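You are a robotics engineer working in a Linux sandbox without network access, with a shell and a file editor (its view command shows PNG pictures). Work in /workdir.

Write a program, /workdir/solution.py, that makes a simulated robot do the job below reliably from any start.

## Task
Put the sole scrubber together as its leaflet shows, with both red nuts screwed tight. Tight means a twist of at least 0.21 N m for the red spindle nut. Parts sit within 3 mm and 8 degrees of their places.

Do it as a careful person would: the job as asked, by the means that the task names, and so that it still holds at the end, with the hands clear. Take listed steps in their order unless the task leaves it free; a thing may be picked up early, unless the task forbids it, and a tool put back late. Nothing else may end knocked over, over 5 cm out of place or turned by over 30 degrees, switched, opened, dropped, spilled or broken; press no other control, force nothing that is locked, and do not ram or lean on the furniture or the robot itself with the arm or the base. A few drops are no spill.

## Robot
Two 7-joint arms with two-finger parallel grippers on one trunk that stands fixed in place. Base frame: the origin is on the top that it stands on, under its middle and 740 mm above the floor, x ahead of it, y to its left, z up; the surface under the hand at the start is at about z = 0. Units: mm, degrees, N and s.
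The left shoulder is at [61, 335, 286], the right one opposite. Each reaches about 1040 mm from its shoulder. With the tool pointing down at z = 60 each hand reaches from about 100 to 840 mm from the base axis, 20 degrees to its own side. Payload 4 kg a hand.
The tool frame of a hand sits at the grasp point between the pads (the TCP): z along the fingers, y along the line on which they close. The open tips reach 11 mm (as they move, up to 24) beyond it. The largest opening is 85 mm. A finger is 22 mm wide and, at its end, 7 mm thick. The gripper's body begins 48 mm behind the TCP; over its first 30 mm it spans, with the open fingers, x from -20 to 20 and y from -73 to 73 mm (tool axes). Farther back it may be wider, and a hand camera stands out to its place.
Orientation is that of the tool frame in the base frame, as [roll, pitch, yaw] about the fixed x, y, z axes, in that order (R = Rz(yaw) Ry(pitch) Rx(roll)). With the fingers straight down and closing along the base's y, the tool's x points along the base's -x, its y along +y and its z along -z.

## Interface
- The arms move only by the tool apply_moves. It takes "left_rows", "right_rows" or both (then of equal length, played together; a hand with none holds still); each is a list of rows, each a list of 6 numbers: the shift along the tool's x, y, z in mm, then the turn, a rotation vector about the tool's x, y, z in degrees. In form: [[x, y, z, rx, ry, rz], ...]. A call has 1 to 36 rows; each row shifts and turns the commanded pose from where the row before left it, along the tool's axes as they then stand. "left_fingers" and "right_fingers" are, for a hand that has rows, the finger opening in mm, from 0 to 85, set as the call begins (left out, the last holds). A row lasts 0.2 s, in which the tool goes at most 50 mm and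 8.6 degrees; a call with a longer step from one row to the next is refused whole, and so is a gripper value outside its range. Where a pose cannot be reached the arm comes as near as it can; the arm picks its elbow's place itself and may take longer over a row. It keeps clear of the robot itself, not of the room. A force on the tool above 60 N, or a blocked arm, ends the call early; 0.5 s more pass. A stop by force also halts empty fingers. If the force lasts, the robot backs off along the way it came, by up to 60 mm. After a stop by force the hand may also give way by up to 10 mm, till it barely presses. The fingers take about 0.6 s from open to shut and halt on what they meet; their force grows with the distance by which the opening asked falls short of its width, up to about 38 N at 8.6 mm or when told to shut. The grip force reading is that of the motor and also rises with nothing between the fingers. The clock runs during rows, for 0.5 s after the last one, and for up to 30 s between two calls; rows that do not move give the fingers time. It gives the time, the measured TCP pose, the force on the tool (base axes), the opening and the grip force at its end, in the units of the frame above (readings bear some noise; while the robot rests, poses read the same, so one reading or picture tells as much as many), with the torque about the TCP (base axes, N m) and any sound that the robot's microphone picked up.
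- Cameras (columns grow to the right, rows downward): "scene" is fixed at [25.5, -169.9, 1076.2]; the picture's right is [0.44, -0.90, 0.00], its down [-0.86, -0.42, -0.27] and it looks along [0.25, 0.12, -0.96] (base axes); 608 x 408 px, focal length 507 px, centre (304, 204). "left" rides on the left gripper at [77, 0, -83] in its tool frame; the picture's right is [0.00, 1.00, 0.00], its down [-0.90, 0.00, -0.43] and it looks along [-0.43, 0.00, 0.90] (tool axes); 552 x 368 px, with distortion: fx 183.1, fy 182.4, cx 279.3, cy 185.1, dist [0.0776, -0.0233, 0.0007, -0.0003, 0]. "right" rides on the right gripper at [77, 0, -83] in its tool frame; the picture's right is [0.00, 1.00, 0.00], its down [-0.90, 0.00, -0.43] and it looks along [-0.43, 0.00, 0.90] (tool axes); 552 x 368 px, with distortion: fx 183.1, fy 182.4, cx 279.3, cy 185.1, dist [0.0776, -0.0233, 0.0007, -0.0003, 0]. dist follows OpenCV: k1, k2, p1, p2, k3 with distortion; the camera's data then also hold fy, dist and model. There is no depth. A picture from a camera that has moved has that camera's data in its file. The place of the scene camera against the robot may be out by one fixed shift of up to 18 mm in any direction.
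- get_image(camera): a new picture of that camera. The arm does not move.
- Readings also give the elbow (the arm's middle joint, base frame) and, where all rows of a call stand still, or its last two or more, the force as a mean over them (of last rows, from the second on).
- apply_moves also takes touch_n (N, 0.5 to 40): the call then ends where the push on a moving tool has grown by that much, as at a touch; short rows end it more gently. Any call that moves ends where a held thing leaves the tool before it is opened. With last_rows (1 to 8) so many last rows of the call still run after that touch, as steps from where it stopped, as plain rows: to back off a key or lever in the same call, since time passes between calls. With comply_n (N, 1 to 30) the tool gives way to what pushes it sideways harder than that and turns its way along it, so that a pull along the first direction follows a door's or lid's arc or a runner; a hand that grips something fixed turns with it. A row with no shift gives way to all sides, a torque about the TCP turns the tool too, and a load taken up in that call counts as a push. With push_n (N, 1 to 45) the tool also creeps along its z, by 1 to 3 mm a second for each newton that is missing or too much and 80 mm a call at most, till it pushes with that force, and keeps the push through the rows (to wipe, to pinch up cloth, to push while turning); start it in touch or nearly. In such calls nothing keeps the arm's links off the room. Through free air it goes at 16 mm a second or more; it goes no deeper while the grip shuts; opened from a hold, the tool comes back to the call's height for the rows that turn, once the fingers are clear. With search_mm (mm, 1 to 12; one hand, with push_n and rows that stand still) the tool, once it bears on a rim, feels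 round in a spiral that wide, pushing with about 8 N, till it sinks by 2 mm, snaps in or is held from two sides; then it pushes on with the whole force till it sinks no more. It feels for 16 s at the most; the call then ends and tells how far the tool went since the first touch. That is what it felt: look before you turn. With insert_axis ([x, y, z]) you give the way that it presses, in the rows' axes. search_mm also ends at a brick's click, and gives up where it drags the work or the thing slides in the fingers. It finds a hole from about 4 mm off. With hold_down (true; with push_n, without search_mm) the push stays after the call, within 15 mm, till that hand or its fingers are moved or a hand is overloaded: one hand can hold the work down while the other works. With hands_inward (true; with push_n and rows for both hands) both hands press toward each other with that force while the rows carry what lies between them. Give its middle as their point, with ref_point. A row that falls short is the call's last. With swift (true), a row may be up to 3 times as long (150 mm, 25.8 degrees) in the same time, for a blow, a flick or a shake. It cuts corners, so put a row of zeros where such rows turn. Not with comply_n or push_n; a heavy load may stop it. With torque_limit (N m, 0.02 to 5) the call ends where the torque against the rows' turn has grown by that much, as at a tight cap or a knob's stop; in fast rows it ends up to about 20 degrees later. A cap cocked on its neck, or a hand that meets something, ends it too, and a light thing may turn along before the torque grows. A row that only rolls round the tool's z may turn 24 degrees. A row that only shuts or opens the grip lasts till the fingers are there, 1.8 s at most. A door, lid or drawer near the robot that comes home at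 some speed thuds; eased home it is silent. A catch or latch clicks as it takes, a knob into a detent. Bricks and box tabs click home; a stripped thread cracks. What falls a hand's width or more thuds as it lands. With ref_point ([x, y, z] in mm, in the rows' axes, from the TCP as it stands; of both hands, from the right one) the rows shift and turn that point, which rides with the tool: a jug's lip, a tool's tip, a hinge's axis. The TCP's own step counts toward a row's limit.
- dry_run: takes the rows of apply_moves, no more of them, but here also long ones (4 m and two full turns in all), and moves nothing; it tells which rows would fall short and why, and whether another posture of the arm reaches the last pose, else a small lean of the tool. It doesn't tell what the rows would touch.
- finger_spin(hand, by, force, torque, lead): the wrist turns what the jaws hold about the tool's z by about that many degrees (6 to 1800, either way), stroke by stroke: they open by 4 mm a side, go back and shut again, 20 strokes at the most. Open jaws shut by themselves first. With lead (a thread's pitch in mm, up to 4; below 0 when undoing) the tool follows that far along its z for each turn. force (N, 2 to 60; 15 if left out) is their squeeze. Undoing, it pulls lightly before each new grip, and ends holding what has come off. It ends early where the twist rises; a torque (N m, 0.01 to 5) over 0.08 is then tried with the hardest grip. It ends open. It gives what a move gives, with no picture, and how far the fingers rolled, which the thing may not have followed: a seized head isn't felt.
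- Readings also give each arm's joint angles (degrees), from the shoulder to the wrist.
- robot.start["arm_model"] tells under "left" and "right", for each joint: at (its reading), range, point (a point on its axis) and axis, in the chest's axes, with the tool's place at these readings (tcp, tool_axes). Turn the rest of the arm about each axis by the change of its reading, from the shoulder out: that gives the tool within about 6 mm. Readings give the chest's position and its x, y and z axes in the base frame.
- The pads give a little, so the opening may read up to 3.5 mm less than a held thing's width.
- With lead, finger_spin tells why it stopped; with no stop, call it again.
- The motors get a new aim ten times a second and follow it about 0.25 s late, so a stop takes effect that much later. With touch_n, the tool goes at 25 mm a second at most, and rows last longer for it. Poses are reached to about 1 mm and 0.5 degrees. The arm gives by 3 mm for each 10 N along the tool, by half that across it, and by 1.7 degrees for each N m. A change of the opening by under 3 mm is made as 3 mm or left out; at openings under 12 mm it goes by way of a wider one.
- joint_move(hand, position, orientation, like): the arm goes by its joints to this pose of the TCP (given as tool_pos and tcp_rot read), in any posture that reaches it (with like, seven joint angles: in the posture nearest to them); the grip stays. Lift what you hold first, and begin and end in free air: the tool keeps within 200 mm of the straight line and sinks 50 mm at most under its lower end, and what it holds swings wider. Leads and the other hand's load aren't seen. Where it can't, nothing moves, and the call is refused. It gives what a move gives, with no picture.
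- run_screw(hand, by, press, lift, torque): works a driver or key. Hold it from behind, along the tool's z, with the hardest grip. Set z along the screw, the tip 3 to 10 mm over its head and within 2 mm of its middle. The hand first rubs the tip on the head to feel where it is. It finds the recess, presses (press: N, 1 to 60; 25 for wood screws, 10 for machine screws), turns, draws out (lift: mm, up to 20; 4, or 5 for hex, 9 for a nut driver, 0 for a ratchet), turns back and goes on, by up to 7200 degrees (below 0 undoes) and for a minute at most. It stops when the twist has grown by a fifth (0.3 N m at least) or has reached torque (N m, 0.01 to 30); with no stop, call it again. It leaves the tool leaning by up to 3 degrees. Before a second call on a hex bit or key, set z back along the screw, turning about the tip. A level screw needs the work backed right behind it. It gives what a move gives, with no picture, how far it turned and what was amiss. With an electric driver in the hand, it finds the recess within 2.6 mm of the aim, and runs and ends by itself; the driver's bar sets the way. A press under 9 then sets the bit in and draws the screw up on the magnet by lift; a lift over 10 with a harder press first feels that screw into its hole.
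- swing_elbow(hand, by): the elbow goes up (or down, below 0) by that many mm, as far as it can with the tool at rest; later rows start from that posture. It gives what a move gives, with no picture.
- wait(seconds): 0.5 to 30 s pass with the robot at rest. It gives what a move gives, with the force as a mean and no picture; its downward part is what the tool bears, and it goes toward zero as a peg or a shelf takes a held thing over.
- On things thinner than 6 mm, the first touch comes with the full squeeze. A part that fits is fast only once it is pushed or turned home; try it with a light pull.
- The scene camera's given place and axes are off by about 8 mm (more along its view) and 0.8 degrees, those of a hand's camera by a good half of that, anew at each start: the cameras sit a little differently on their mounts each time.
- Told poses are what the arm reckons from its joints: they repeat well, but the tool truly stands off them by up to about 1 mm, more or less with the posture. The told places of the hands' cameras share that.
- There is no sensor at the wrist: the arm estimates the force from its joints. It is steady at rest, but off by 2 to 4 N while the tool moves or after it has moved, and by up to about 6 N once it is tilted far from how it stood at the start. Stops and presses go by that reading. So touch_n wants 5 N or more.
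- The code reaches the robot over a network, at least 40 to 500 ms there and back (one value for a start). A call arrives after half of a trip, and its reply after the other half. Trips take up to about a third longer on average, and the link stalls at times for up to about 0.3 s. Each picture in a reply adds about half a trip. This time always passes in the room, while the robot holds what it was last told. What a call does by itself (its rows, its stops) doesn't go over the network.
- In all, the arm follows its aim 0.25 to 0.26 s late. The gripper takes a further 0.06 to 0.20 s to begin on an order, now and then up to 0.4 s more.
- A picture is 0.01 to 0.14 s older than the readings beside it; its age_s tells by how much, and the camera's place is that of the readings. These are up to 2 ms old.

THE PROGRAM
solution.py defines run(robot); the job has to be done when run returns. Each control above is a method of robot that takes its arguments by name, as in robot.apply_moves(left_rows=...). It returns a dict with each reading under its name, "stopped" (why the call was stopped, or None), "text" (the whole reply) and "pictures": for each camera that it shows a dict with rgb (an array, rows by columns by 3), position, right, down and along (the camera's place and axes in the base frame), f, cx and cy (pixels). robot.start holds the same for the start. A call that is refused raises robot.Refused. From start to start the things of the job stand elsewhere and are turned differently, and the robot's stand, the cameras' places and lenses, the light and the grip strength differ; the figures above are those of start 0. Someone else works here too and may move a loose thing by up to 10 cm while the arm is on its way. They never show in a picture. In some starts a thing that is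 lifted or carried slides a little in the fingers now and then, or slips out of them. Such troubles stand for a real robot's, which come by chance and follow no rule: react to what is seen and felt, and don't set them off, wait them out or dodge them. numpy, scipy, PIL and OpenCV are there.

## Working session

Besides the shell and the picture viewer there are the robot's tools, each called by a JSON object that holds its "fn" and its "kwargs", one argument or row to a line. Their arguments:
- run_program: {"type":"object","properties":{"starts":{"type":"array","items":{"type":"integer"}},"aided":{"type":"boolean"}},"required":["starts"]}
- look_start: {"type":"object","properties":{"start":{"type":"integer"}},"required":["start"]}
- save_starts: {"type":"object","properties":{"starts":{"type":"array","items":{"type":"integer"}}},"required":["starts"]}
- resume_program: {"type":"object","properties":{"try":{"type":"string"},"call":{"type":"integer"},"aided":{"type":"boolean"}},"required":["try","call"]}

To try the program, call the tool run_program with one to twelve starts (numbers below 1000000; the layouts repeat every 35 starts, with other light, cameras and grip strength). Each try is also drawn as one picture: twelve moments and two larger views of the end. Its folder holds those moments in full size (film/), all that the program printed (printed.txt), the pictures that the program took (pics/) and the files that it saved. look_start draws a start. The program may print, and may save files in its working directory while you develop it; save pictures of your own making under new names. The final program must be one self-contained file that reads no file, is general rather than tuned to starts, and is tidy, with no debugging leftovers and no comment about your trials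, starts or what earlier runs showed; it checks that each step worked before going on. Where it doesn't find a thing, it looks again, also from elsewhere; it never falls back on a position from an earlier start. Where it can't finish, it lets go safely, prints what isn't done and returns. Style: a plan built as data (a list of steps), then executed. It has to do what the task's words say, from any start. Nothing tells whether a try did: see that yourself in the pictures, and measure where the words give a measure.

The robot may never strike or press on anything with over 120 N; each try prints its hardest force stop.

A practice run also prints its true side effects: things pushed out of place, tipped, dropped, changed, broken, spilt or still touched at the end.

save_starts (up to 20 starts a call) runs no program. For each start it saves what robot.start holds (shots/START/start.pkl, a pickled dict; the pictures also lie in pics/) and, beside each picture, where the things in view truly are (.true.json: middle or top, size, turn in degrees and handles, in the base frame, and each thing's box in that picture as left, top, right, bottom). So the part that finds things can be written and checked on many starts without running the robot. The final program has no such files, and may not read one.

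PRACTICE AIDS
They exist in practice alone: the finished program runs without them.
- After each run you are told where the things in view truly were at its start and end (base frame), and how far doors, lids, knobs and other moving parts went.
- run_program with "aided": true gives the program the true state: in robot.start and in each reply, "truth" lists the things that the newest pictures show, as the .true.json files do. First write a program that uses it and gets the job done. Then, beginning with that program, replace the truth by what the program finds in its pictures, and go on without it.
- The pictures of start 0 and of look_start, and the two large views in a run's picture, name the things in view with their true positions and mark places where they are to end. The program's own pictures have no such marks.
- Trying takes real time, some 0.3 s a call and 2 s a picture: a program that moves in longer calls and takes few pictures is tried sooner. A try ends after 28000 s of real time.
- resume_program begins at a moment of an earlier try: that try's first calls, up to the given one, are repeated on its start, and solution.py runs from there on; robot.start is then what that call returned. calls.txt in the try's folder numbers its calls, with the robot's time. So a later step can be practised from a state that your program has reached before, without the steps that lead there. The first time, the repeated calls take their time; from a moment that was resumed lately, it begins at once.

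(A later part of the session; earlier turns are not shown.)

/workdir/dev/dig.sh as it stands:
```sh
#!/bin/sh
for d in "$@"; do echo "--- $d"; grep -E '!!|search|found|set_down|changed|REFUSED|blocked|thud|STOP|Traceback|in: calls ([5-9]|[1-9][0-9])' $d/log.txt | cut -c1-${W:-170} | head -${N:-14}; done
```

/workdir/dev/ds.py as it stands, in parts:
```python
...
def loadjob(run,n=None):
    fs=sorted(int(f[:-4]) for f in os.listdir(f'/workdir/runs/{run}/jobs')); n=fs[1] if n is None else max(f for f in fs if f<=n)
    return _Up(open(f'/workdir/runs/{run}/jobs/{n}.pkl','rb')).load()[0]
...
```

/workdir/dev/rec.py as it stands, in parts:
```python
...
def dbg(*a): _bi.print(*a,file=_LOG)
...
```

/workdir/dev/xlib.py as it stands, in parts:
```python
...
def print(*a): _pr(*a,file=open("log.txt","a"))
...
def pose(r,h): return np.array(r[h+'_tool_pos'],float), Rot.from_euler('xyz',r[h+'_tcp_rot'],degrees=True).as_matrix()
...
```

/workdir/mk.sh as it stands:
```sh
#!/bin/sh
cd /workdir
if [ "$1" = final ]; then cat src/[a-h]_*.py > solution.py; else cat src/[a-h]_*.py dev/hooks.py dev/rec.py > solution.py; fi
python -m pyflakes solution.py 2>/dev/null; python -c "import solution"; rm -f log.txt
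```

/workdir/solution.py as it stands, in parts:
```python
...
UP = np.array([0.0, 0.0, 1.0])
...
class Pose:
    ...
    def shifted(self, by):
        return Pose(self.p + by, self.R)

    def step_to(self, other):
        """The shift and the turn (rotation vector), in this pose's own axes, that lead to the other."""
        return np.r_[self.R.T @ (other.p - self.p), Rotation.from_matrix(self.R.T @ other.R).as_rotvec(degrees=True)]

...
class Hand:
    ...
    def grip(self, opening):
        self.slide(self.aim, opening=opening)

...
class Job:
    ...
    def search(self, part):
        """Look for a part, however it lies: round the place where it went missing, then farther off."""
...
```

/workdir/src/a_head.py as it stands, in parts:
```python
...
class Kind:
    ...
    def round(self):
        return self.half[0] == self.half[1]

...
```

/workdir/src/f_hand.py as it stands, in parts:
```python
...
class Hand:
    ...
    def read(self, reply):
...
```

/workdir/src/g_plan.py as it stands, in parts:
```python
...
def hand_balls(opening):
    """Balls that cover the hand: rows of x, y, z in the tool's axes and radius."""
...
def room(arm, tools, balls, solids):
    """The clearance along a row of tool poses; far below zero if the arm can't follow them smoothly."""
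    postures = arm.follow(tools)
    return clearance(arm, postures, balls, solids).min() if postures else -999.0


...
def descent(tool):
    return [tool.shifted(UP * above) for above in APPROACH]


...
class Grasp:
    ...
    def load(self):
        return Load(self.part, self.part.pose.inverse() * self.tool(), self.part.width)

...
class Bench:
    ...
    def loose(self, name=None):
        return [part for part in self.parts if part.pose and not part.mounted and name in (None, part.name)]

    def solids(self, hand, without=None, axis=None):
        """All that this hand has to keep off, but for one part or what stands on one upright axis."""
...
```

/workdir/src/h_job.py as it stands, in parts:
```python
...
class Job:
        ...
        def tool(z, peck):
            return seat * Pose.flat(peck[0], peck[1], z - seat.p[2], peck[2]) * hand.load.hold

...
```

```bash
cd /workdir; N=24 W=200 dev/dig.sh runs/031_start*
```

```text
--- runs/031_start0
  in: calls 5 foot 50.0 seat [428.61 114.82  50.  ] 180 truth ([428.0, 115.0, 81.0], -90.0, 0)
--- runs/031_start12
!! #88 t=188.0 SETBACK in pick: the flange was not seen where it lay
#90 search flange [155.56 -28.03   0.  ]
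#99  found (array([228.29, -87.13,   4.5 ]), array([0., 0., 1.]), array([0.79, 0.61, 0.  ])) truth ([227.0, -88.0, 5.0], 127.0, 0)
  in: calls 5 foot 49.8 seat [ 428.86 -154.21   50.  ] -180 truth ([428.0, -155.0, 81.0], 90.0, 0)
  in: calls 9 foot 135.4 seat [ 428.51 -100.24  135.  ] 120 truth ([428.0, -100.0, 142.0], -13.0, 0)
--- runs/031_start13
  in: calls 19 foot 55.0 seat [428.12  29.99  50.  ] -180 truth ([429.0, 29.0, 66.0], 90.0, 0)
!! #354 t=735.2 SETBACK in insert: the part does not go into its seat
#355 set_down
  in: calls 7 foot 50.0 seat [ 428.31 -105.01   50.  ] 0 truth ([428.0, -105.0, 81.0], 90.0, 0)
  in: calls 5 foot 50.0 seat [428.34 163.64  50.  ] 180 truth ([427.0, 164.0, 81.0], 90.0, 0)
--- runs/031_start15
!! #108 t=228.5 SETBACK in pick: the brush has been moved
!! #114 t=236.4 SETBACK in pick: the brush was not seen where it lay
#114 search brush [216.24 -69.94   0.  ]
#123  found (array([214.91, -27.57,  16.  ]), array([0., 0., 1.]), array([0.83, 0.56, 0.  ])) truth ([215.0, -27.0, 16.0], 124.0, 0)
  in: calls 7 foot 50.0 seat [427.78 115.13  50.  ] 0 truth ([428.0, 114.0, 81.0], 90.0, 0)
--- runs/031_start16
!! #175 t=398.1 SETBACK in pick: the blue ring was not seen where it lay
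#177 search blue ring [280.54 115.27   0.  ]
#190  found (array([285.32, 168.21,   9.  ]), array([0., 0., 1.]), array([0.91, 0.42, 0.  ])) truth ([286.0, 168.0, 9.0], -65.0, 0)
--- runs/031_start19
  in: calls 5 foot 50.0 seat [428.21  14.65  50.  ] 0 truth ([428.0, 16.0, 81.0], 90.0, 0)
--- runs/031_start38
  in: calls 7 foot 75.6 seat [ 427.98 -100.14   65.  ] 0 truth ([428.0, -100.0, 74.0], 180.0, 0)
!! #235 t=513.5 SETBACK in pick: the white ring was not seen where it lay
#237 search white ring [475.37 306.99   0.  ]
#248  found (array([485.25, 357.66,   9.  ]), array([0., 0., 1.]), array([0.74, 0.67, 0.  ])) truth ([485.0, 357.0, 9.0], 132.0, 0)
--- runs/031_start46
  in: calls 31 foot 54.9 seat [428.13 -20.81  50.  ] 0 truth ([427.0, -21.0, 66.0], -90.0, 0)
  in: calls 15 foot 75.4 seat [ 427.66 -100.8    65.  ] -90 truth ([428.0, -100.0, 74.0], -179.0, 0)
  in: calls 15 foot 118.8 seat [428.61  59.19 119.  ] 90 truth ([428.0, 60.0, 124.0], -89.0, 0)
  in: calls 19 foot 50.1 seat [428.93 114.19  50.  ] 0 truth ([428.0, 115.0, 81.0], -90.0, 0)
--- runs/031_start48
#75 t=156.9 joint_move STOP stopped (left hand): the held thing left the tool; the commanded pose is now the measured one ['heard: thud']
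!! #75 t=156.9 SETBACK in travel: the flange has slipped out of the fingers
#75 search flange [ 218.28 -123.77  175.03]
#98  found (array([374.48, -92.31,  57.96]), array([0., 0., 1.]), array([0.78, 0.63, 0.  ])) truth ([376.0, -93.0, 60.0], -140.0, 164)
update changed [('flange', array([ 372., -205.])), ('flange', array([355., -67.])), ('brush', array([258., 145.])), ('black ring', array([350., 289.])), ('black ring', array([ 451., -183.])), ('blue r
!! #122 t=282.0 SETBACK in pick: a part has been moved
update changed [('flange', array([ 372., -205.])), ('flange', array([341., -84.])), ('black ring', array([350., 289.])), ('black ring', array([ 452., -183.])), ('blue ring', array([565., 309.])), ('bl
!! #166 t=378.7 SETBACK in pick: a part has been moved
#245 t=544.8 apply_moves STOP stopped in row 1 (left hand): the held thing left the tool; the commanded pose is now the measured one []
!! #245 t=544.8 SETBACK in pick: the blue ring has slipped out of the fingers
#245 search blue ring [564.25 307.8   58.1 ]
#258  found (array([564.03, 308.39,   9.  ]), array([0., 0., 1.]), array([ 0.99, -0.12,  0.  ])) truth ([564.0, 309.0, 9.0], 173.0, 0)
!! #343 t=764.5 SETBACK in pick: the flange was not seen where it lay
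#343 search flange [340.64 -84.46   0.  ]
#363  found (array([374.12, -92.51,  58.21]), array([0., 0., 1.]), array([0.77, 0.63, 0.  ])) truth ([376.0, -93.0, 60.0], -140.0, 164)
#378 set_down
  in: calls 5 foot 49.9 seat [427.98 164.49  50.  ] 180 truth ([428.0, 165.0, 81.0], 90.0, 0)
--- runs/031_start6
#119 t=257.7 apply_moves STOP stopped in row 2 (right hand): the held thing left the tool; the commanded pose is now the measured one []
!! #119 t=257.7 SETBACK in pick: the brush has slipped out of the fingers
#119 search brush [189.62 -12.48  71.85]
#140  found (array([120.63,  12.39,  25.  ]), array([0., 1., 0.]), array([-0.07, -1.  ,  0.  ])) truth ([122.0, 14.0, 25.0], 179.0, 98)
!! #147 t=343.0 SETBACK in pick: the brush was not seen where it lay
#149 search brush [138.78  14.43  25.  ]
#171  found (array([120.65,  12.66,  25.  ]), array([-0.,  1.,  0.]), array([-0.06, -1.  , -0.  ])) truth ([122.0, 14.0, 25.0], 179.0, 98)
!! #178 t=430.3 SETBACK in pick: the brush was not seen where it lay
#180 search brush [136.34  14.33  25.  ]
#202  found (array([120.65,  12.02,  25.  ]), array([-0.,  1.,  0.]), array([-0.06, -1.  , -0.  ])) truth ([122.0, 14.0, 25.0], 179.0, 98)
#214 set_down
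#243 set_down
!! #261 t=643.7 SETBACK in pick: the brush was not seen where it lay
#263 search brush [159.35 -39.1    0.  ]
#273  found (array([101.59,  40.41,  16.  ]), array([0., 0., 1.]), array([ 0.93, -0.37,  0.  ])) truth ([100.0, 41.0, 16.0], -112.0, 0)
!! #321 t=786.9 SETBACK in insert: the part does not go into its seat
#322 set_down
#323 t=795.2 joint_move STOP stopped (left hand): the held thing left the tool; the commanded pose is now the measured one ['heard: thud']
!! #323 t=795.2 SETBACK in travel: the brush has slipped out of the fingers
#323 search brush [427.77 -18.72 218.72]
#333  found (array([247.99, -82.31,  16.  ]), array([0., 0., 1.]), array([-1.  ,  0.03,  0.  ])) truth ([246.0, -84.0, 16.0], 91.0, 0)
!! #560 t=1335.7 SETBACK in insert: the part does not go into its seat
#561 set_down
!! #658 t=1533.7 SETBACK in insert: the part does not go into its seat
--- runs/031_start8
!! #200 t=488.1 SETBACK in pick: the tool did not arrive: stopped in row 11 (left hand): the force on the tool changed by as much as was asked; the commanded pose now lies on the row's line, as far al
update changed [('flange', array([ 276., -324.])), ('blue ring', array([432., 311.])), ('white ring', array([142.,  74.])), ('white ring', array([ 527., -447.])), ('flange', array([  86., -483.])), ('
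!! #212 t=513.2 SETBACK in pick: a part has been moved
  in: calls 5 foot 83.1 seat [377.6  -90.26  83.  ] 180 truth ([378.0, -90.0, 92.0], 179.0, 0)
  in: calls 17 foot 50.0 seat [ 378.66 -304.88   50.  ] 180 truth ([378.0, -305.0, 81.0], 90.0, 0)
!! #413 t=972.0 SETBACK in insert: the part does not go into its seat
#414 set_down
!! #467 t=1078.1 SETBACK in insert: the part does not go into its seat
#468 set_down
#509 t=1174.5 apply_moves STOP stopped in row 2 (right hand): the held thing left the tool; the commanded pose is now the measured one []
!! #509 t=1174.5 SETBACK in pick: the nut has slipped out of the fingers
#509 search nut [312.35  53.48  62.74]
#529  found (array([302.46,  25.27,   7.  ]), array([-0.,  0., -1.]), array([-0.01,  1.  , -0.  ])) truth ([302.0, 25.0, 7.0], 144.0, 180)
#542 set_down
#570 set_down
!! #712 t=1675.1 SETBACK in travel: the arm can't go down there
!! #714 t=1676.7 SETBACK in travel: the arm can't go down there
!! #716 t=1678.3 SETBACK in travel: the arm can't go down there
!! #718 t=1680.2 SETBACK in travel: the arm can't go down there
!! #720 t=1682.2 SETBACK in travel: the arm can't go down there
!! #722 t=1684.1 SETBACK in travel: the arm can't go down there
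!! #724 t=1686.1 SETBACK in travel: the arm can't go down there
!! #726 t=1688.0 SETBACK in travel: the arm can't go down there
!! #728 t=1689.9 SETBACK in travel: the arm can't go down there
--- runs/031_start9
#271 t=608.6 joint_move STOP stopped (right hand): the held thing left the tool; the commanded pose is now the measured one ['heard: thud']
!! #271 t=608.6 SETBACK in travel: the flange has slipped out of the fingers
#271 search flange [212.56 230.41 175.61]
#303  found (array([348.57, 110.77,   4.5 ]), array([0., 0., 1.]), array([0.99, 0.15, 0.  ])) truth ([349.0, 111.0, 5.0], -82.0, 0)
```

```bash
cd /workdir; grep -v "stroke" runs/031_start8/log.txt | tail -42 | cut -c1-150 | head -24; python dev/calls.py 031_start8 708 716 nut | cut -c1-330; python - <<'E'
import pickle
f=open('/workdir/runs/031_start8/rec.pkl','rb')
for i in range(729):
    n,kw,r=pickle.load(f)
    if i in(712,714,726): print(r['text'])
E
grep -h "pick.*\[ *\(7\|8\)[0-9]\. -4" runs/02*_start8/log.txt runs/031_start8/log.txt
```

```text
== #712 t=1675.1 mount nut 1
pick right [  80. -408.    0.] yaw 140 lean -40 gap 7.5
  slant [ 50.   0. 150.]
!! #714 t=1676.7 SETBACK in travel: the arm can't go down there
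== #714 t=1676.7 mount nut 1
pick right [  80. -408.    0.] yaw 140 lean -40 gap 7.5
  slant [ 50.   0. 150.]
!! #716 t=1678.3 SETBACK in travel: the arm can't go down there
== #716 t=1678.3 mount nut 1
pick right [  80. -408.    0.] yaw 150 lean -40 gap 3.9
  slant [ 50.   0. 150.]
!! #718 t=1680.2 SETBACK in travel: the arm can't go down there
== #718 t=1680.2 mount nut 1
pick right [  80. -408.    0.] yaw 140 lean -40 gap 7.5
  slant [ 50.   0. 150.]
!! #720 t=1682.2 SETBACK in travel: the arm can't go down there
== #720 t=1682.2 mount nut 1
pick right [  80. -408.    0.] yaw 150 lean -40 gap 3.9
  slant [ 50.   0. 150.]
!! #722 t=1684.1 SETBACK in travel: the arm can't go down there
== #722 t=1684.1 mount nut 1
pick right [  80. -408.    0.] yaw 140 lean -40 gap 7.5
  slant [ 50.   0. 150.]
!! #724 t=1686.1 SETBACK in travel: the arm can't go down there
708 t=1665.9 apply r 1 {'right_fingers': 45.0} p [ 379.  -250.2  153.4] r [-180.    0.  -60.] w 45.6 g 0.0 F [-0.5  0.8 -0.6]   [([378.0, -250.0, 135.0], -55.0, 0)]
709 t=1669.3 apply r 13 {'touch_n': 20} p [ 378.7 -250.   209.9] r [-180.    0.   14.] w 45.6 g 0.0 F [-0.3  0.  -1.9]   [([378.0, -250.0, 135.0], -55.0, 0)]
710 image right [([378.0, -250.0, 135.0], -55.0, 0)]
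711 t=1675.1 joint r   p [ 136.7 -413.3  179.8] r [-180.   40.  -40.] w 45.6 g 0.0 F [ 2.3 -1.   0.3] q [-43.  20.   0. 128.   2.  73.   2.]  [([79.0, -410.0, 7.0], 30.0, 0)]
712 dry_run right hand would fall short: row 2, 3 (row 2: the arm would meet the robot's body; short by 12.0 mm and 0.0 degrees; another posture of the arm reache
713 t=1676.7 joint r   p [ 136.8 -413.4  179.8] r [180.  40. -40.] w 45.6 g 0.0 F [ 2.5 -0.9  0.3] q [-43.  20.   0. 128.   2.  73.   2.]  [([79.0, -410.0, 7.0], 30.0, 0)]
714 dry_run right hand would fall short: row 2, 3 (row 2: the arm would meet the robot's body; short by 12.0 mm and 0.0 degrees; another posture of the arm reache
715 t=1678.3 joint r   p [ 136.8 -413.4  179.8] r [180.  40. -40.] w 45.6 g 0.0 F [ 2.5 -1.1  0.4] q [-43.  20.   0. 128.   2.  73.   2.]  [([79.0, -410.0, 7.0], 30.0, 0)]
716 dry_run right hand would fall short: row 2, 3 (row 2: the arm would meet the robot's body; short by 12.0 mm and 0.0 degrees; another posture of the arm reache
right hand would fall short: row 2, 3 (row 2: the arm would meet the robot's body; short by 12.0 mm and 0.0 degrees; another posture of the arm reaches the last pose)
right hand would fall short: row 2, 3 (row 2: the arm would meet the robot's body; short by 12.0 mm and 0.0 degrees; another posture of the arm reaches the last pose)
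right hand would fall short: row 2, 3 (row 2: the arm would meet the robot's body; short by 19.0 mm and 0.0 degrees; another posture of the arm reaches the last pose)
pick right [  87. -484.    0.] yaw 20 lean -40 gap 23.5
pick right [  87. -484.    0.] yaw 100 lean -20 gap 7.1
pick right [  81. -409.    0.] yaw 130 lean -40 gap 12.9
pick right [  79. -410.    0.] yaw 130 lean -40 gap 12.8
pick right [  79. -410.    0.] yaw 130 lean -40 gap 12.7
pick right [  80. -410.    0.] yaw 140 lean -40 gap 8.8
pick right [  80. -410.    0.] yaw 150 lean -40 gap 5.1
pick right [  80. -410.    0.] yaw 130 lean -40 gap 12.9
pick right [  79. -410.    0.] yaw 150 lean -40 gap 5.0
pick right [  87. -484.    0.] yaw 160 lean -30 gap 19.3
pick right [  81. -409.    0.] yaw 130 lean -40 gap 13.1
pick right [  86. -483.    0.] yaw 180 lean -40 gap 13.1
pick right [  80. -408.    0.] yaw 140 lean -40 gap 7.5
pick right [  80. -408.    0.] yaw 140 lean -40 gap 7.5
pick right [  80. -408.    0.] yaw 140 lean -40 gap 7.5
pick right [  80. -408.    0.] yaw 150 lean -40 gap 3.9
pick right [  80. -408.    0.] yaw 140 lean -40 gap 7.5
pick right [  80. -408.    0.] yaw 150 lean -40 gap 3.9
pick right [  80. -408.    0.] yaw 140 lean -40 gap 7.5
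pick right [  80. -408.    0.] yaw 150 lean -40 gap 3.9
pick right [  80. -408.    0.] yaw 140 lean -40 gap 7.5
pick right [  80. -408.    0.] yaw 150 lean -40 gap 3.9
pick right [  80. -408.    0.] yaw 140 lean -40 gap 7.5
```

View /workdir/runs/031_start8/film.png

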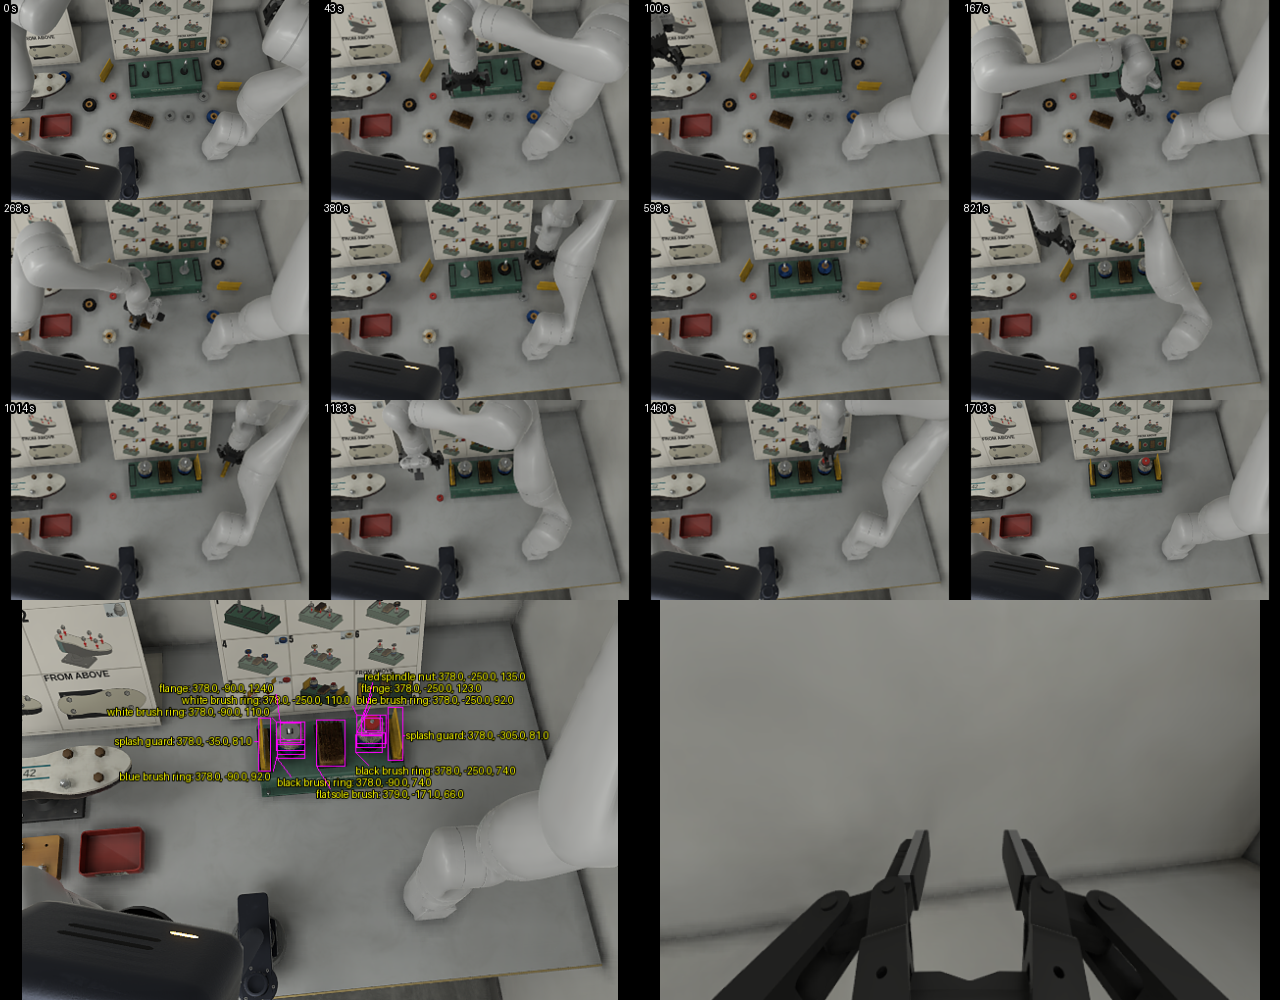

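```bash
cd /workdir; grep -h -A3 "pick right \[  79. -410.    0.\] yaw 150\|pick right \[  81. -409" runs/02*_start8/log.txt | cut -c1-170; cat > /tmp/a.py <<'E'
exec(open('/workdir/dev/ds.py').read())
job=loadjob('031_start8',712)
for s in job.bench.others: print(round(s.top),s.corners.round().tolist()[:4])
part=job.bench.loose('nut')[0]; print(part.pose.p, job.hands[0].arm.shoulder)
h=job.hands[0]; solids=job.bench.solids(h,part)
print('     ',*[f'{l:4d}' for l in range(-60,71,10)])
for yaw in range(0,360,10):
    row=[]
    for lean in range(-60,71,10):
        g=Grasp(h,part,yaw,lean); r=room(h.arm,descent(g.tool()),hand_balls(45),solids)
        row.append('   .' if r<-900 else f'{r:4.0f}')
    print(f'{yaw:4d} ',*row)
E
python /tmp/a.py
```

```text
pick right [  81. -409.    0.] yaw 130 lean -40 gap 12.9
  slant [ 25.   0. 150.]
!! #444 t=1261.1 SETBACK in take: the fingers did not close well on the nut
== #447 t=1269.8 mount nut 1
--
pick right [  79. -410.    0.] yaw 150 lean -40 gap 5.0
  slant [ 35.36 -35.36 150.  ]
!! #492 t=1350.8 SETBACK in travel: the arm can't go down there
--
pick right [  81. -409.    0.] yaw 130 lean -40 gap 13.1
  slant [ 25.   0. 150.]
  held #518 [  77.84 -411.27] 0.0 w 29.2 in tool [13.15  0.73 28.26] truth ([78.0, -410.0, 7.0], 30.0, 0)
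  slant [ 25.   0. 150.]
44 [[256.0, 280.0], [252.0, 448.0], [232.0, 504.0], [220.0, 532.0]]
74 [[444.0, -620.0], [248.0, -516.0], [240.0, -520.0], [168.0, -612.0]]
140 [[392.0, 320.0], [380.0, 436.0], [372.0, 456.0], [344.0, 508.0]]
-753 [[669.0, 178.0], [669.0, 179.0], [669.0, 179.0], [667.0, 263.0]]
-635 [[693.0, 612.0], [477.0, 617.0], [476.0, 566.0], [474.0, 497.0]]
-759 [[666.0, -392.0], [666.0, -376.0], [666.0, -368.0], [666.0, -280.0]]
3000 [[2700.0, 2000.0], [700.0, 2000.0], [700.0, -2000.0], [2700.0, -2000.0]]
3000 [[2000.0, -647.0], [-2000.0, -647.0], [-2000.0, -2647.0], [2000.0, -2647.0]]
[  80.01 -408.29    0.  ] [  59.9 -330.1  285.7]
       -60  -50  -40  -30  -20  -10    0   10   20   30   40   50   60   70
   0   -17    .    .    .    .    .    .    .    .    .    .    .    .    .
  10   -17    .    .    .    .    .    .    .    .    .    .    .    .    .
  20   -17   -4    .    .    .    .    .    .    .    .    .    .    .    .
  30   -17   -2    .    .    .    .    .    .    .    .    .    .    .    .
  40   -51  -32    .    .    .    .    .    .    .    .    .    .    .    .
  50   -79  -56    .    .    .    .    .    .    .    .    .    .    .    .
  60  -101  -74  -45    .    .    .    .    .    .    .    .    .    .    .
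  70  -115  -86  -54    .    .    .    .    .    .    .    .    .    .    .
  80  -122  -92  -58    .    .    .    .    .    .    .    .    .    .    .
  90  -123  -92  -58    .    .    .    .    .    .    .    .    .    .    .
 100  -117  -86  -53    .    .    .    .    .    .    .    .    .    .    .
 110  -104  -75  -43    .    .    .    .    .    .    .    .    .    .    .
 120   -85  -58  -29    .    .    .    .    .    .    .    .    .    .    .
 130   -60  -36  -10    .    .    .    .    .    .    .    .    .    .    .
 140   -28   -9    8    .    .    .    .    .    .    .    .    .    .    .
 150   -17    5    4    .    .    .    .    .    .    .    .    .    .    .
 160   -17    2    .    .    .    .    .    .    .    .    .    .    .    .
 170   -17    1    .    .    .    .    .    .    .    .    .    .    .    .
 180   -17    1    .    .    .    .    .    .    .    .    .    .    .    .
 190   -17   -5    .    .    .    .    .    .    .    .    .    .    .    .
 200   -17    .    .    .    .    .    .    .    .    .    .    .    .    .
 210   -19    .    .    .    .    .    .    .    .    .    .    .    .    .
 220     .    .    .    .    .    .    .    .    .    .    .    .    .    .
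 230     .    .    .    .    .    .    .    .    .    .    .    .    .    .
 240     .    .    .    .    .    .    .    .    .    .    .    .    .    .
 250     .    .    .    .    .    .    .    .    .    .    .    .    .    .
 260     .    .    .    .    .    .    .    .    .    .    .    .    .    .
 270     .    .    .    .    .    .    .    .    .    .    .    .    .    .
 280     .    .    .    .    .    .    .    .    .    .    .    .    .    .
 290     .    .    .    .    .    .    .    .    .    .    .    .    .    .
 300     .    .    .    .    .    .    .    .    .    .    .    .    .    .
 310     .    .    .    .    .    .    .    .    .    .    .    .    .    .
 320     .    .    .    .    .    .    .    .    .    .    .    .    .    .
 330     .    .    .    .    .    .    .    .    .    .    .    .    .    .
 340     .    .    .    .    .    .    .    .    .    .    .    .    .    .
 350     .    .    .    .    .    .    .    .    .    .    .    .    .    .
```

```bash
cd /workdir; cat > dev/x_dry.py <<'E'
import re
def _mount(self,name,side):
    h=self.hands[0]; part=self.bench.loose('nut')[0]
    def short(tool):
        tools=[tool.shifted(UP*150+[30,-10,0]),tool.shifted(UP*50),tool]
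        rows=[a.step_to(b).tolist() for a,b in zip([h.aim]+tools,tools)]
        t1=h.robot.dry_run(right_rows=rows)['text']
        t2=h.robot.dry_run(right_rows=[rows[0],tools[0].step_to(tool).tolist()])['text']
        f=lambda t:'ok' if 'fall short' not in t else re.search(r'row (\d):',t)[1]+('B' if 'body' in t else 'L')+re.search(r'short by (\d+)',t)[1]
        return f'{f(t1):>5}/{f(t2):5}'
    for op in (45,):
        dbg('    ',*[f'{l:11d}' for l in (-30,-35,-40,-45,-50,-55)])
        for yaw in range(110,211,10):
            dbg(f'{yaw:4d}',*[short(Grasp(h,part,yaw,l).tool()) for l in (-30,-35,-40,-45,-50,-55)])
    h.grip(10)
    for yaw in range(120,161,10):
        dbg(f'{yaw:4d}',*[short(Grasp(h,part,yaw,l).tool()) for l in (-30,-35,-40,-45,-50,-55)])
Job.mount=_mount
E
cat src/[a-h]_*.py dev/hooks.py dev/rec.py dev/x_dry.py > solution.py; echo '["031_start8/jobs/712.pkl"]' > dev/resume.json
```

```text
(no output)
```

{"fn": "resume_program", "kwargs": {
  "try": "031_start8",
  "call": 712,
  "aided": true
}}

```text
start 8: the program ran to its end; ended at 1732 s after 193 calls; force stops 0; side effects: none; picture: runs/032_start8/film.png
truly, at the start (base frame, mm): black brush ring middle [281.0, 151.0, 9.0], turned -160.0 degrees; blue brush ring middle [417.0, 260.0, 9.0], turned -51.0 degrees; white brush ring middle [142.0, 73.0, 9.0], turned -106.0 degrees; flange middle [194.0, -247.0, 5.0], turned 165.0 degrees; flange middle [205.0, -173.0, 5.0], turned 116.0 degrees; splash guard middle [424.0, 76.0, 31.0], turned 61.0 degrees; black brush ring middle [423.0, -408.0, 9.0], turned -23.0 degrees; blue brush ring middle [183.0, -350.0, 9.0], turned -55.0 degrees; white brush ring middle [527.0, -447.0, 9.0], turned -40.0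 degrees; flange middle [276.0, -324.0, 5.0], turned 137.0 degrees; flange middle [85.0, -484.0, 5.0], turned -160.0 degrees; splash guard middle [306.0, -432.0, 31.0], turned -7.0 degrees; flat sole brush middle [199.0, -57.0, 16.0], turned -26.0 degrees; red spindle nut middle [311.0, 53.0, 7.0], turned -170.0 degrees; scrubber leaflet middle [582.0, -170.0, 133.0], turned -90.0 degrees; worn stud middle [362.0, 270.0, 133.0], turned -90.0 degrees
truly, at the end (base frame, mm): black brush ring middle [378.0, -250.0, 74.0], turned 91.0 degrees; blue brush ring middle [378.0, -90.0, 92.0], turned 179.0 degrees; white brush ring middle [378.0, -90.0, 110.0], turned -180.0 degrees; splash guard middle [378.0, -305.0, 81.0], turned 90.0 degrees; black brush ring middle [378.0, -90.0, 74.0], turned 2.0 degrees; blue brush ring middle [378.0, -250.0, 92.0], turned 0.0 degrees; white brush ring middle [378.0, -250.0, 110.0], turned 0.0 degrees; flange middle [378.0, -250.0, 123.0], turned 91.0 degrees; flange middle [378.0, -90.0, 124.0], turned -90.0 degrees; splash guard middle [378.0, -35.0, 81.0], turned 90.0 degrees; flat sole brush middle [379.0, -171.0, 66.0], turned 90.0 degrees; red spindle nut middle [378.0, -250.0, 135.0], turned -55.0 degrees; red spindle nut middle [79.0, -410.0, 7.0], turned 30.0 degrees
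```

```bash
cd /workdir; cat runs/032_start8/log.txt | cut -c1-200
```

```text
resumed at step 16
             -30         -35         -40         -45         -50         -55
 110    ok/ok       ok/ok       ok/ok       ok/ok       ok/ok       ok/ok   
 120    ok/ok       ok/ok       ok/ok       ok/ok       ok/ok       ok/ok   
 130   2B9/ok      2B6/ok      2B4/ok       ok/ok       ok/ok       ok/ok   
 140  2B28/2B37   2B25/2B36   2B22/2B32   2B20/2B29   2B17/2B24   2B13/2B18 
 150  2B42/2B61   2B41/2B59   2B39/2B55   2B36/2B52   2B32/2B47   2B29/2B42 
 160  2B54/2B80   2B52/2B78   2B51/2B73   2B50/2B71   2B45/2B66   2B42/2B61 
 170  2B63/2B91   2B61/2B89   2B60/2B85   2B57/2B83   2B54/2B79   2B52/2B74 
 180  2B82/2B119  2B72/2B104  2B68/2B101  2B67/2B97   2B64/2B93   2B63/2B91 
 190 2B102/2B150  2B99/2B145  2B89/2B131  2B80/2B117  2B74/2B109  2B73/2B107
 200 2B105/2B153 2B105/2B153 2B105/2B153 2B105/2B152 2B102/2B149  2B95/2B138
 210   1B3/1B3     1B3/1B3     1B2/1B2     1B2/1B2     1B2/1B2     1B2/1B2  
 120    ok/ok       ok/ok       ok/ok       ok/ok       ok/ok       ok/ok   
 130    ok/ok       ok/ok       ok/ok       ok/ok       ok/ok       ok/ok   
 140    ok/ok       ok/ok       ok/ok       ok/ok       ok/ok       ok/ok   
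 150   2L9/2L35     ok/ok       ok/ok       ok/ok       ok/ok       ok/ok   
 160  2L21/2L54     ok/ok       ok/ok       ok/ok       ok/ok       ok/ok   
```

```bash
cd /workdir; for s in 46 13 8; do echo "--- $s"; grep -E "^survey|^pick|held|in: calls|insert|set_down" runs/031_start$s/log.txt | sed -E 's/np.float64//g; s/array//g' | awk '/^survey/{print;next} /^pick/{p=$0;next} /held/{h=$0;next} /in: calls 3 /{next} {print p; print h; print}' | cut -c1-170; done
```

```text
--- 46
survey {'right': (([428.13, -20.81,   0.  ]), (-0.34)), 'left': (([427.61, -19.38,   0.  ]), (-0.29))} missing [] solids 7
pick right [296. -31.   0.] yaw 178 lean 0 gap 35.2
  held #115 [295.91 -31.44] -2.3 w 45.2 in tool [-0.45  0.   38.  ] truth ([297.0, -31.0, 16.0], -92.0, 0)
  in: calls 31 foot 54.9 seat [428.13 -20.81  50.  ] 0 truth ([427.0, -21.0, 66.0], -90.0, 0)
pick right [179. 190.   0.] yaw 260 lean 0 gap 46.0
  held #163 [179.81 189.75] -10.2 w 54.8 in tool [-0.76  0.   24.1 ] truth ([179.0, 190.0, 9.0], -99.0, 0)
  in: calls 15 foot 75.4 seat [ 427.66 -100.8    65.  ] -90 truth ([428.0, -100.0, 74.0], -179.0, 0)
pick right [ 410. -293.    0.] yaw 190 lean 0 gap 43.7
  held #334 [ 409.83 -292.28] 13.2 w 40.0 in tool [-0.07  0.   25.3 ] truth ([410.0, -292.0, 5.0], -166.0, 0)
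  in: calls 15 foot 118.8 seat [428.61  59.19 119.  ] 90 truth ([428.0, 60.0, 124.0], -89.0, 0)
pick right [ 314. -257.    0.] yaw 241 lean 0 gap 37.6
  held #385 [ 314.91 -256.93] 61.2 w 4.1 in tool [ 0.26 -0.   65.  ] truth ([315.0, -256.0, 31.0], -29.0, 0)
  in: calls 19 foot 50.1 seat [428.93 114.19  50.  ] 0 truth ([428.0, 115.0, 81.0], -90.0, 0)
--- 13
survey {'right': (([428.12,  29.99,   0.  ]), (0.08)), 'left': (([428.03,  28.64,   0.  ]), (-0.13))} missing [] solids 6
pick right [258. 144.   0.] yaw 158 lean 0 gap 57.1
  held #114 [258.22 144.43] 158.4 w 44.8 in tool [ 0.58  0.   38.1 ] truth ([258.0, 144.0, 16.0], 68.0, 0)
  in: calls 19 foot 55.0 seat [428.12  29.99  50.  ] -180 truth ([429.0, 29.0, 66.0], 90.0, 0)
pick right [234.  -6.   0.] yaw 206 lean 0 gap 79.4
  held #319 [234.92  -6.69] 26.1 w 4.1 in tool [ 0.02 -0.   64.7 ] truth ([235.0, -7.0, 31.0], 116.0, 0)
!! #354 t=735.2 SETBACK in insert: the part does not go into its seat
pick right [234.  -6.   0.] yaw 206 lean 0 gap 79.4
  held #319 [234.92  -6.69] 26.1 w 4.1 in tool [ 0.02 -0.   64.7 ] truth ([235.0, -7.0, 31.0], 116.0, 0)
#355 set_down
pick right [240.   0.   0.] yaw 240 lean 0 gap 79.4
  held #373 [241.45  -0.29] 59.3 w 4.1 in tool [ 0.27 -0.   65.4 ] truth ([242.0, 0.0, 31.0], 149.0, 0)
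  in: calls 7 foot 50.0 seat [ 428.31 -105.01   50.  ] 0 truth ([428.0, -105.0, 81.0], 90.0, 0)
pick left [449. 259.   0.] yaw 97 lean 0 gap 44.0
  held #399 [448.65 258.86] 96.7 w 4.1 in tool [ 0.24 -0.   64.4 ] truth ([448.0, 259.0, 31.0], 7.0, 0)
  in: calls 5 foot 50.0 seat [428.34 163.64  50.  ] 180 truth ([427.0, 164.0, 81.0], 90.0, 0)
--- 8
survey {'right': (([ 378.81, -169.88,    0.  ]), (-0.07)), 'left': (([ 377.51, -170.26,    0.  ]), (-0.07))} missing [] solids 8
pick left [432. 311.   0.] yaw 320 lean 30 gap 6.7
  held #227 [431.88 310.63] -49.1 w 54.0 in tool [-10.88  -0.    23.51] truth ([432.0, 311.0, 9.0], -49.0, 0)
  in: calls 5 foot 83.1 seat [377.6  -90.26  83.  ] 180 truth ([378.0, -90.0, 92.0], 179.0, 0)
pick right [424.  76.   0.] yaw 151 lean 0 gap 48.5
  held #343 [423.63  76.12] 150.6 w 4.0 in tool [-0.25 -0.   65.  ] truth ([423.0, 75.0, 31.0], 61.0, 0)
  in: calls 17 foot 50.0 seat [ 378.66 -304.88   50.  ] 180 truth ([378.0, -305.0, 81.0], 90.0, 0)
pick right [ 306. -432.    0.] yaw 82 lean 0 gap 72.0
  held #376 [ 307.09 -432.15] 82.9 w 4.0 in tool [ 0.19 -0.   65.3 ] truth ([307.0, -432.0, 31.0], -7.0, 0)
!! #413 t=972.0 SETBACK in insert: the part does not go into its seat
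pick right [ 306. -432.    0.] yaw 82 lean 0 gap 72.0
  held #376 [ 307.09 -432.15] 82.9 w 4.0 in tool [ 0.19 -0.   65.3 ] truth ([307.0, -432.0, 31.0], -7.0, 0)
#414 set_down
pick right [ 400. -440.    0.] yaw 150 lean 0 gap 65.4
  held #432 [ 400.09 -439.85] 149.9 w 4.0 in tool [ 0.33 -0.   64.8 ] truth ([400.0, -440.0, 31.0], 60.0, 0)
!! #467 t=1078.1 SETBACK in insert: the part does not go into its seat
pick right [ 400. -440.    0.] yaw 150 lean 0 gap 65.4
  held #432 [ 400.09 -439.85] 149.9 w 4.0 in tool [ 0.33 -0.   64.8 ] truth ([400.0, -440.0, 31.0], 60.0, 0)
#468 set_down
pick right [302.  25.  14.] yaw 110 lean 50 gap 23.3
  held #539 [301.21  25.56] 94.7 w 30.0 in tool [-1.49  0.   15.63] truth ([301.0, 25.0, 7.0], 144.0, 180)
#542 set_down
pick left [325.  83.  15.] yaw 30 lean -40 gap 16.8
  held #567 [324.12  85.01] 119.9 w 28.8 in tool [-3.87 -0.   19.25] truth ([318.0, 81.0, 15.0], -59.0, 90)
#570 set_down
```

```bash
cd /workdir && ./mk.sh && wc -l src/*.py && cat src/a_head.py
```

```text
  171 src/a_head.py
  217 src/b_camera.py
  299 src/c_parts.py
   63 src/d_arm.py
  115 src/e_map.py
  136 src/f_hand.py
  285 src/g_plan.py
  328 src/h_job.py
 1614 total
"""Put the sole scrubber together as its leaflet shows.

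The hand cameras survey the bench, are calibrated on the housing, and yield the parts and a
height map of all that stands in the way.  PLAN is then executed step by step: for each step a
part, an arm and a grasp are chosen that keep clear of the map, and the result is checked.
Lengths are in mm and angles in degrees; the bench top is at z = 0.
"""
from contextlib import suppress
from dataclasses import dataclass, field
from functools import cache, cached_property
from itertools import product

import cv2
import numpy as np
from scipy import ndimage
from scipy.optimize import least_squares
from scipy.spatial.transform import Rotation

# ---------------------------------------------------------------- the kit and its leaflet

PLAN = [  # (action, part, side of the housing: -1 right, 0 middle, +1 left)
    ("mount", "flange", -1), ("mount", "flange", 1), ("mount", "brush", 0),
    ("mount", "black ring", -1), ("mount", "black ring", 1),
    ("mount", "blue ring", -1), ("mount", "blue ring", 1),
    ("mount", "white ring", -1), ("mount", "white ring", 1),
    ("mount", "flange", -1), ("mount", "flange", 1),
    ("mount", "guard", -1), ("mount", "guard", 1),
    ("mount", "nut", -1), ("tighten", "nut", -1),
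    ("mount", "nut", 1), ("tighten", "nut", 1),
]


@dataclass(frozen=True)
class Kind:
    slabs: tuple  # from its foot up: half sizes along its own x and y, and the height of each slab's top
    period: float  # the turn after which it fits again; 0 if it fits at any turn
    width: float  # between the pads, which close along its y
    floor: float  # height of the fingertips over its foot when it is held
    falls: tuple = ()  # the other ways in which it can lie, as turns about its own axes

    @cached_property
    def half(self):
        return max(self.slabs)[:2]

    @property
    def height(self):
        return self.slabs[-1][2]

    @property
    def round(self):
        return self.half[0] == self.half[1]

    @property
    def middle(self):
        return np.array([0, 0, self.height / 2])

    @cached_property
    def hull(self):
        """Points whose convex hull is the part's."""
        points, bottom = [], 0.0
        for half_x, half_y, top in self.slabs:
            for z in (bottom, top):
                points += list(circle(half_x, z, 24)[0]) if self.round else product((-half_x, half_x), (-half_y, half_y), [z])
            bottom = top
        return np.array(points)


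RING = Kind(((27.5, 27.5, 18.0),), 90.0, 55.0, 3.0, (("y", 90),))
KINDS = {"flange": Kind(((20.0, 20.0, 9.0),), 90.0, 40.0, 2.0),
         "black ring": RING, "blue ring": RING, "white ring": RING,
         "nut": Kind(((10.0, 10.0, 4.0), (15.0, 15.0, 14.0)), 0.0, 29.0, 4.0, (("y", 90), ("y", 180))),
         "guard": Kind(((45.0, 9.0, 15.0), (45.0, 2.5, 62.0)), 180.0, 4.0, 40.0, (("x", 98), ("y", 90))),
         "brush": Kind(((45.0, 25.0, 12.0), (42.5, 22.5, 32.0)), 180.0, 45.0, 15.0, (("x", 90), ("y", 90), ("y", 180)))}
CELL, LEVEL_STEP = 2.0, 6.0  # of the bench maps
BOARD_Z = 300.0  # how high a leaning board is taken to be

# The housing, in its own frame: x across, y along, origin on the bench under its middle.
DECK_Z, FRAME_Z, COLLAR_Z, SHOULDER_Z, PIN_Z = 50.0, 57.0, 56.0, 122.0, 143.0
THREAD_Z = 135.0  # of a nut's foot as it takes the thread
SPINDLE_Y, SLOT_Y, COLLAR_R, FRAME_WALL = 80.0, 135.0, 16.0, 4.0
FRAMES = [(0.0, 45.7, 25.7), (-SLOT_Y, 45.7, 9.7), (SLOT_Y, 45.7, 9.7)]  # y, inner half sizes
HOUSING_HALF = (72.0, 152.0)
HUB_R, HOLE_HALF = 14.3, 6.5
THREAD_PITCH = 1.25

UP = np.array([0.0, 0.0, 1.0])
HANDS = ("right", "left")
SIDE = {"right": -1, "left": 1}


# ---------------------------------------------------------------- small geometry

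def turn(axis, angle):
    """Rotation matrix about one of the axes 'x', 'y', 'z'."""
    c, s = np.cos(np.radians(angle)), np.sin(np.radians(angle))
    return np.array({"x": [[1, 0, 0], [0, c, -s], [0, s, c]],
                     "y": [[c, 0, s], [0, 1, 0], [-s, 0, c]],
                     "z": [[c, -s, 0], [s, c, 0], [0, 0, 1]]}[axis], float)


def pointing_down(yaw, lean=0.0):
    """Tool axes with the camera looking toward yaw; lean tips the hand about its closing line."""
    return turn("z", yaw) @ np.diag([-1.0, 1.0, -1.0]) @ turn("y", lean)


def wrap(angle, period=360.0):
    return (angle + period / 2) % period - period / 2


def unit(vectors):
    return vectors / np.maximum(np.linalg.norm(vectors, axis=-1, keepdims=True), 1e-9)


@dataclass
class Pose:
    p: np.ndarray
    R: np.ndarray

    @staticmethod
    def flat(x, y, z=0.0, yaw=0.0):
        return Pose(np.array([x, y, z], float), turn("z", yaw))

    @property
    def yaw(self):
        return np.degrees(np.arctan2(self.R[1, 0], self.R[0, 0]))

    @property
    def upright(self):
        """Whether a part in this pose stands level on its foot."""
        return bool(self.R[2, 2] > 0.9999)

    def __call__(self, points):
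        return np.asarray(points) @ self.R.T + self.p

    def __mul__(self, other):
        return Pose(self(other.p), self.R @ other.R)

    def inverse(self):
        return Pose(-self.R.T @ self.p, self.R.T)

    def shifted(self, by):
        return Pose(self.p + by, self.R)

    def step_to(self, other):
        """The shift and the turn (rotation vector), in this pose's own axes, that lead to the other."""
        return np.r_[self.R.T @ (other.p - self.p), Rotation.from_matrix(self.R.T @ other.R).as_rotvec(degrees=True)]

    def nudged(self, step):
        """This pose after a shift and a turn (rotation vector) in its own axes."""
        return self * Pose(np.asarray(step[:3], float), Rotation.from_rotvec(step[3:], degrees=True).as_matrix())


def circle(radius, z, count=32):
    """Points of a level circle and their outward normals."""
    angles = np.linspace(0, 2 * np.pi, count, endpoint=False)
    normals = np.c_[np.cos(angles), np.sin(angles), np.zeros(count)]
    return normals * radius + UP * z, normals


def rectangle(half_x, half_y, z, corner, spacing):
    """Points on the sides of a level rectangle, short of its corners, and their outward normals."""
    points, normals = [], []
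    for normal in np.array([[1.0, 0, 0], [-1, 0, 0], [0, 1, 0], [0, -1, 0]]):
        along = np.cross(UP, normal)
        out, half = abs(normal @ [half_x, half_y, 0]), abs(along @ [half_x, half_y, 0]) - corner
        for offset in np.linspace(-half, half, max(2, int(2 * half / spacing) + 1)):
            points.append(normal * out + along * offset + UP * z)
            normals.append(normal)
    return np.array(points), np.array(normals)
```

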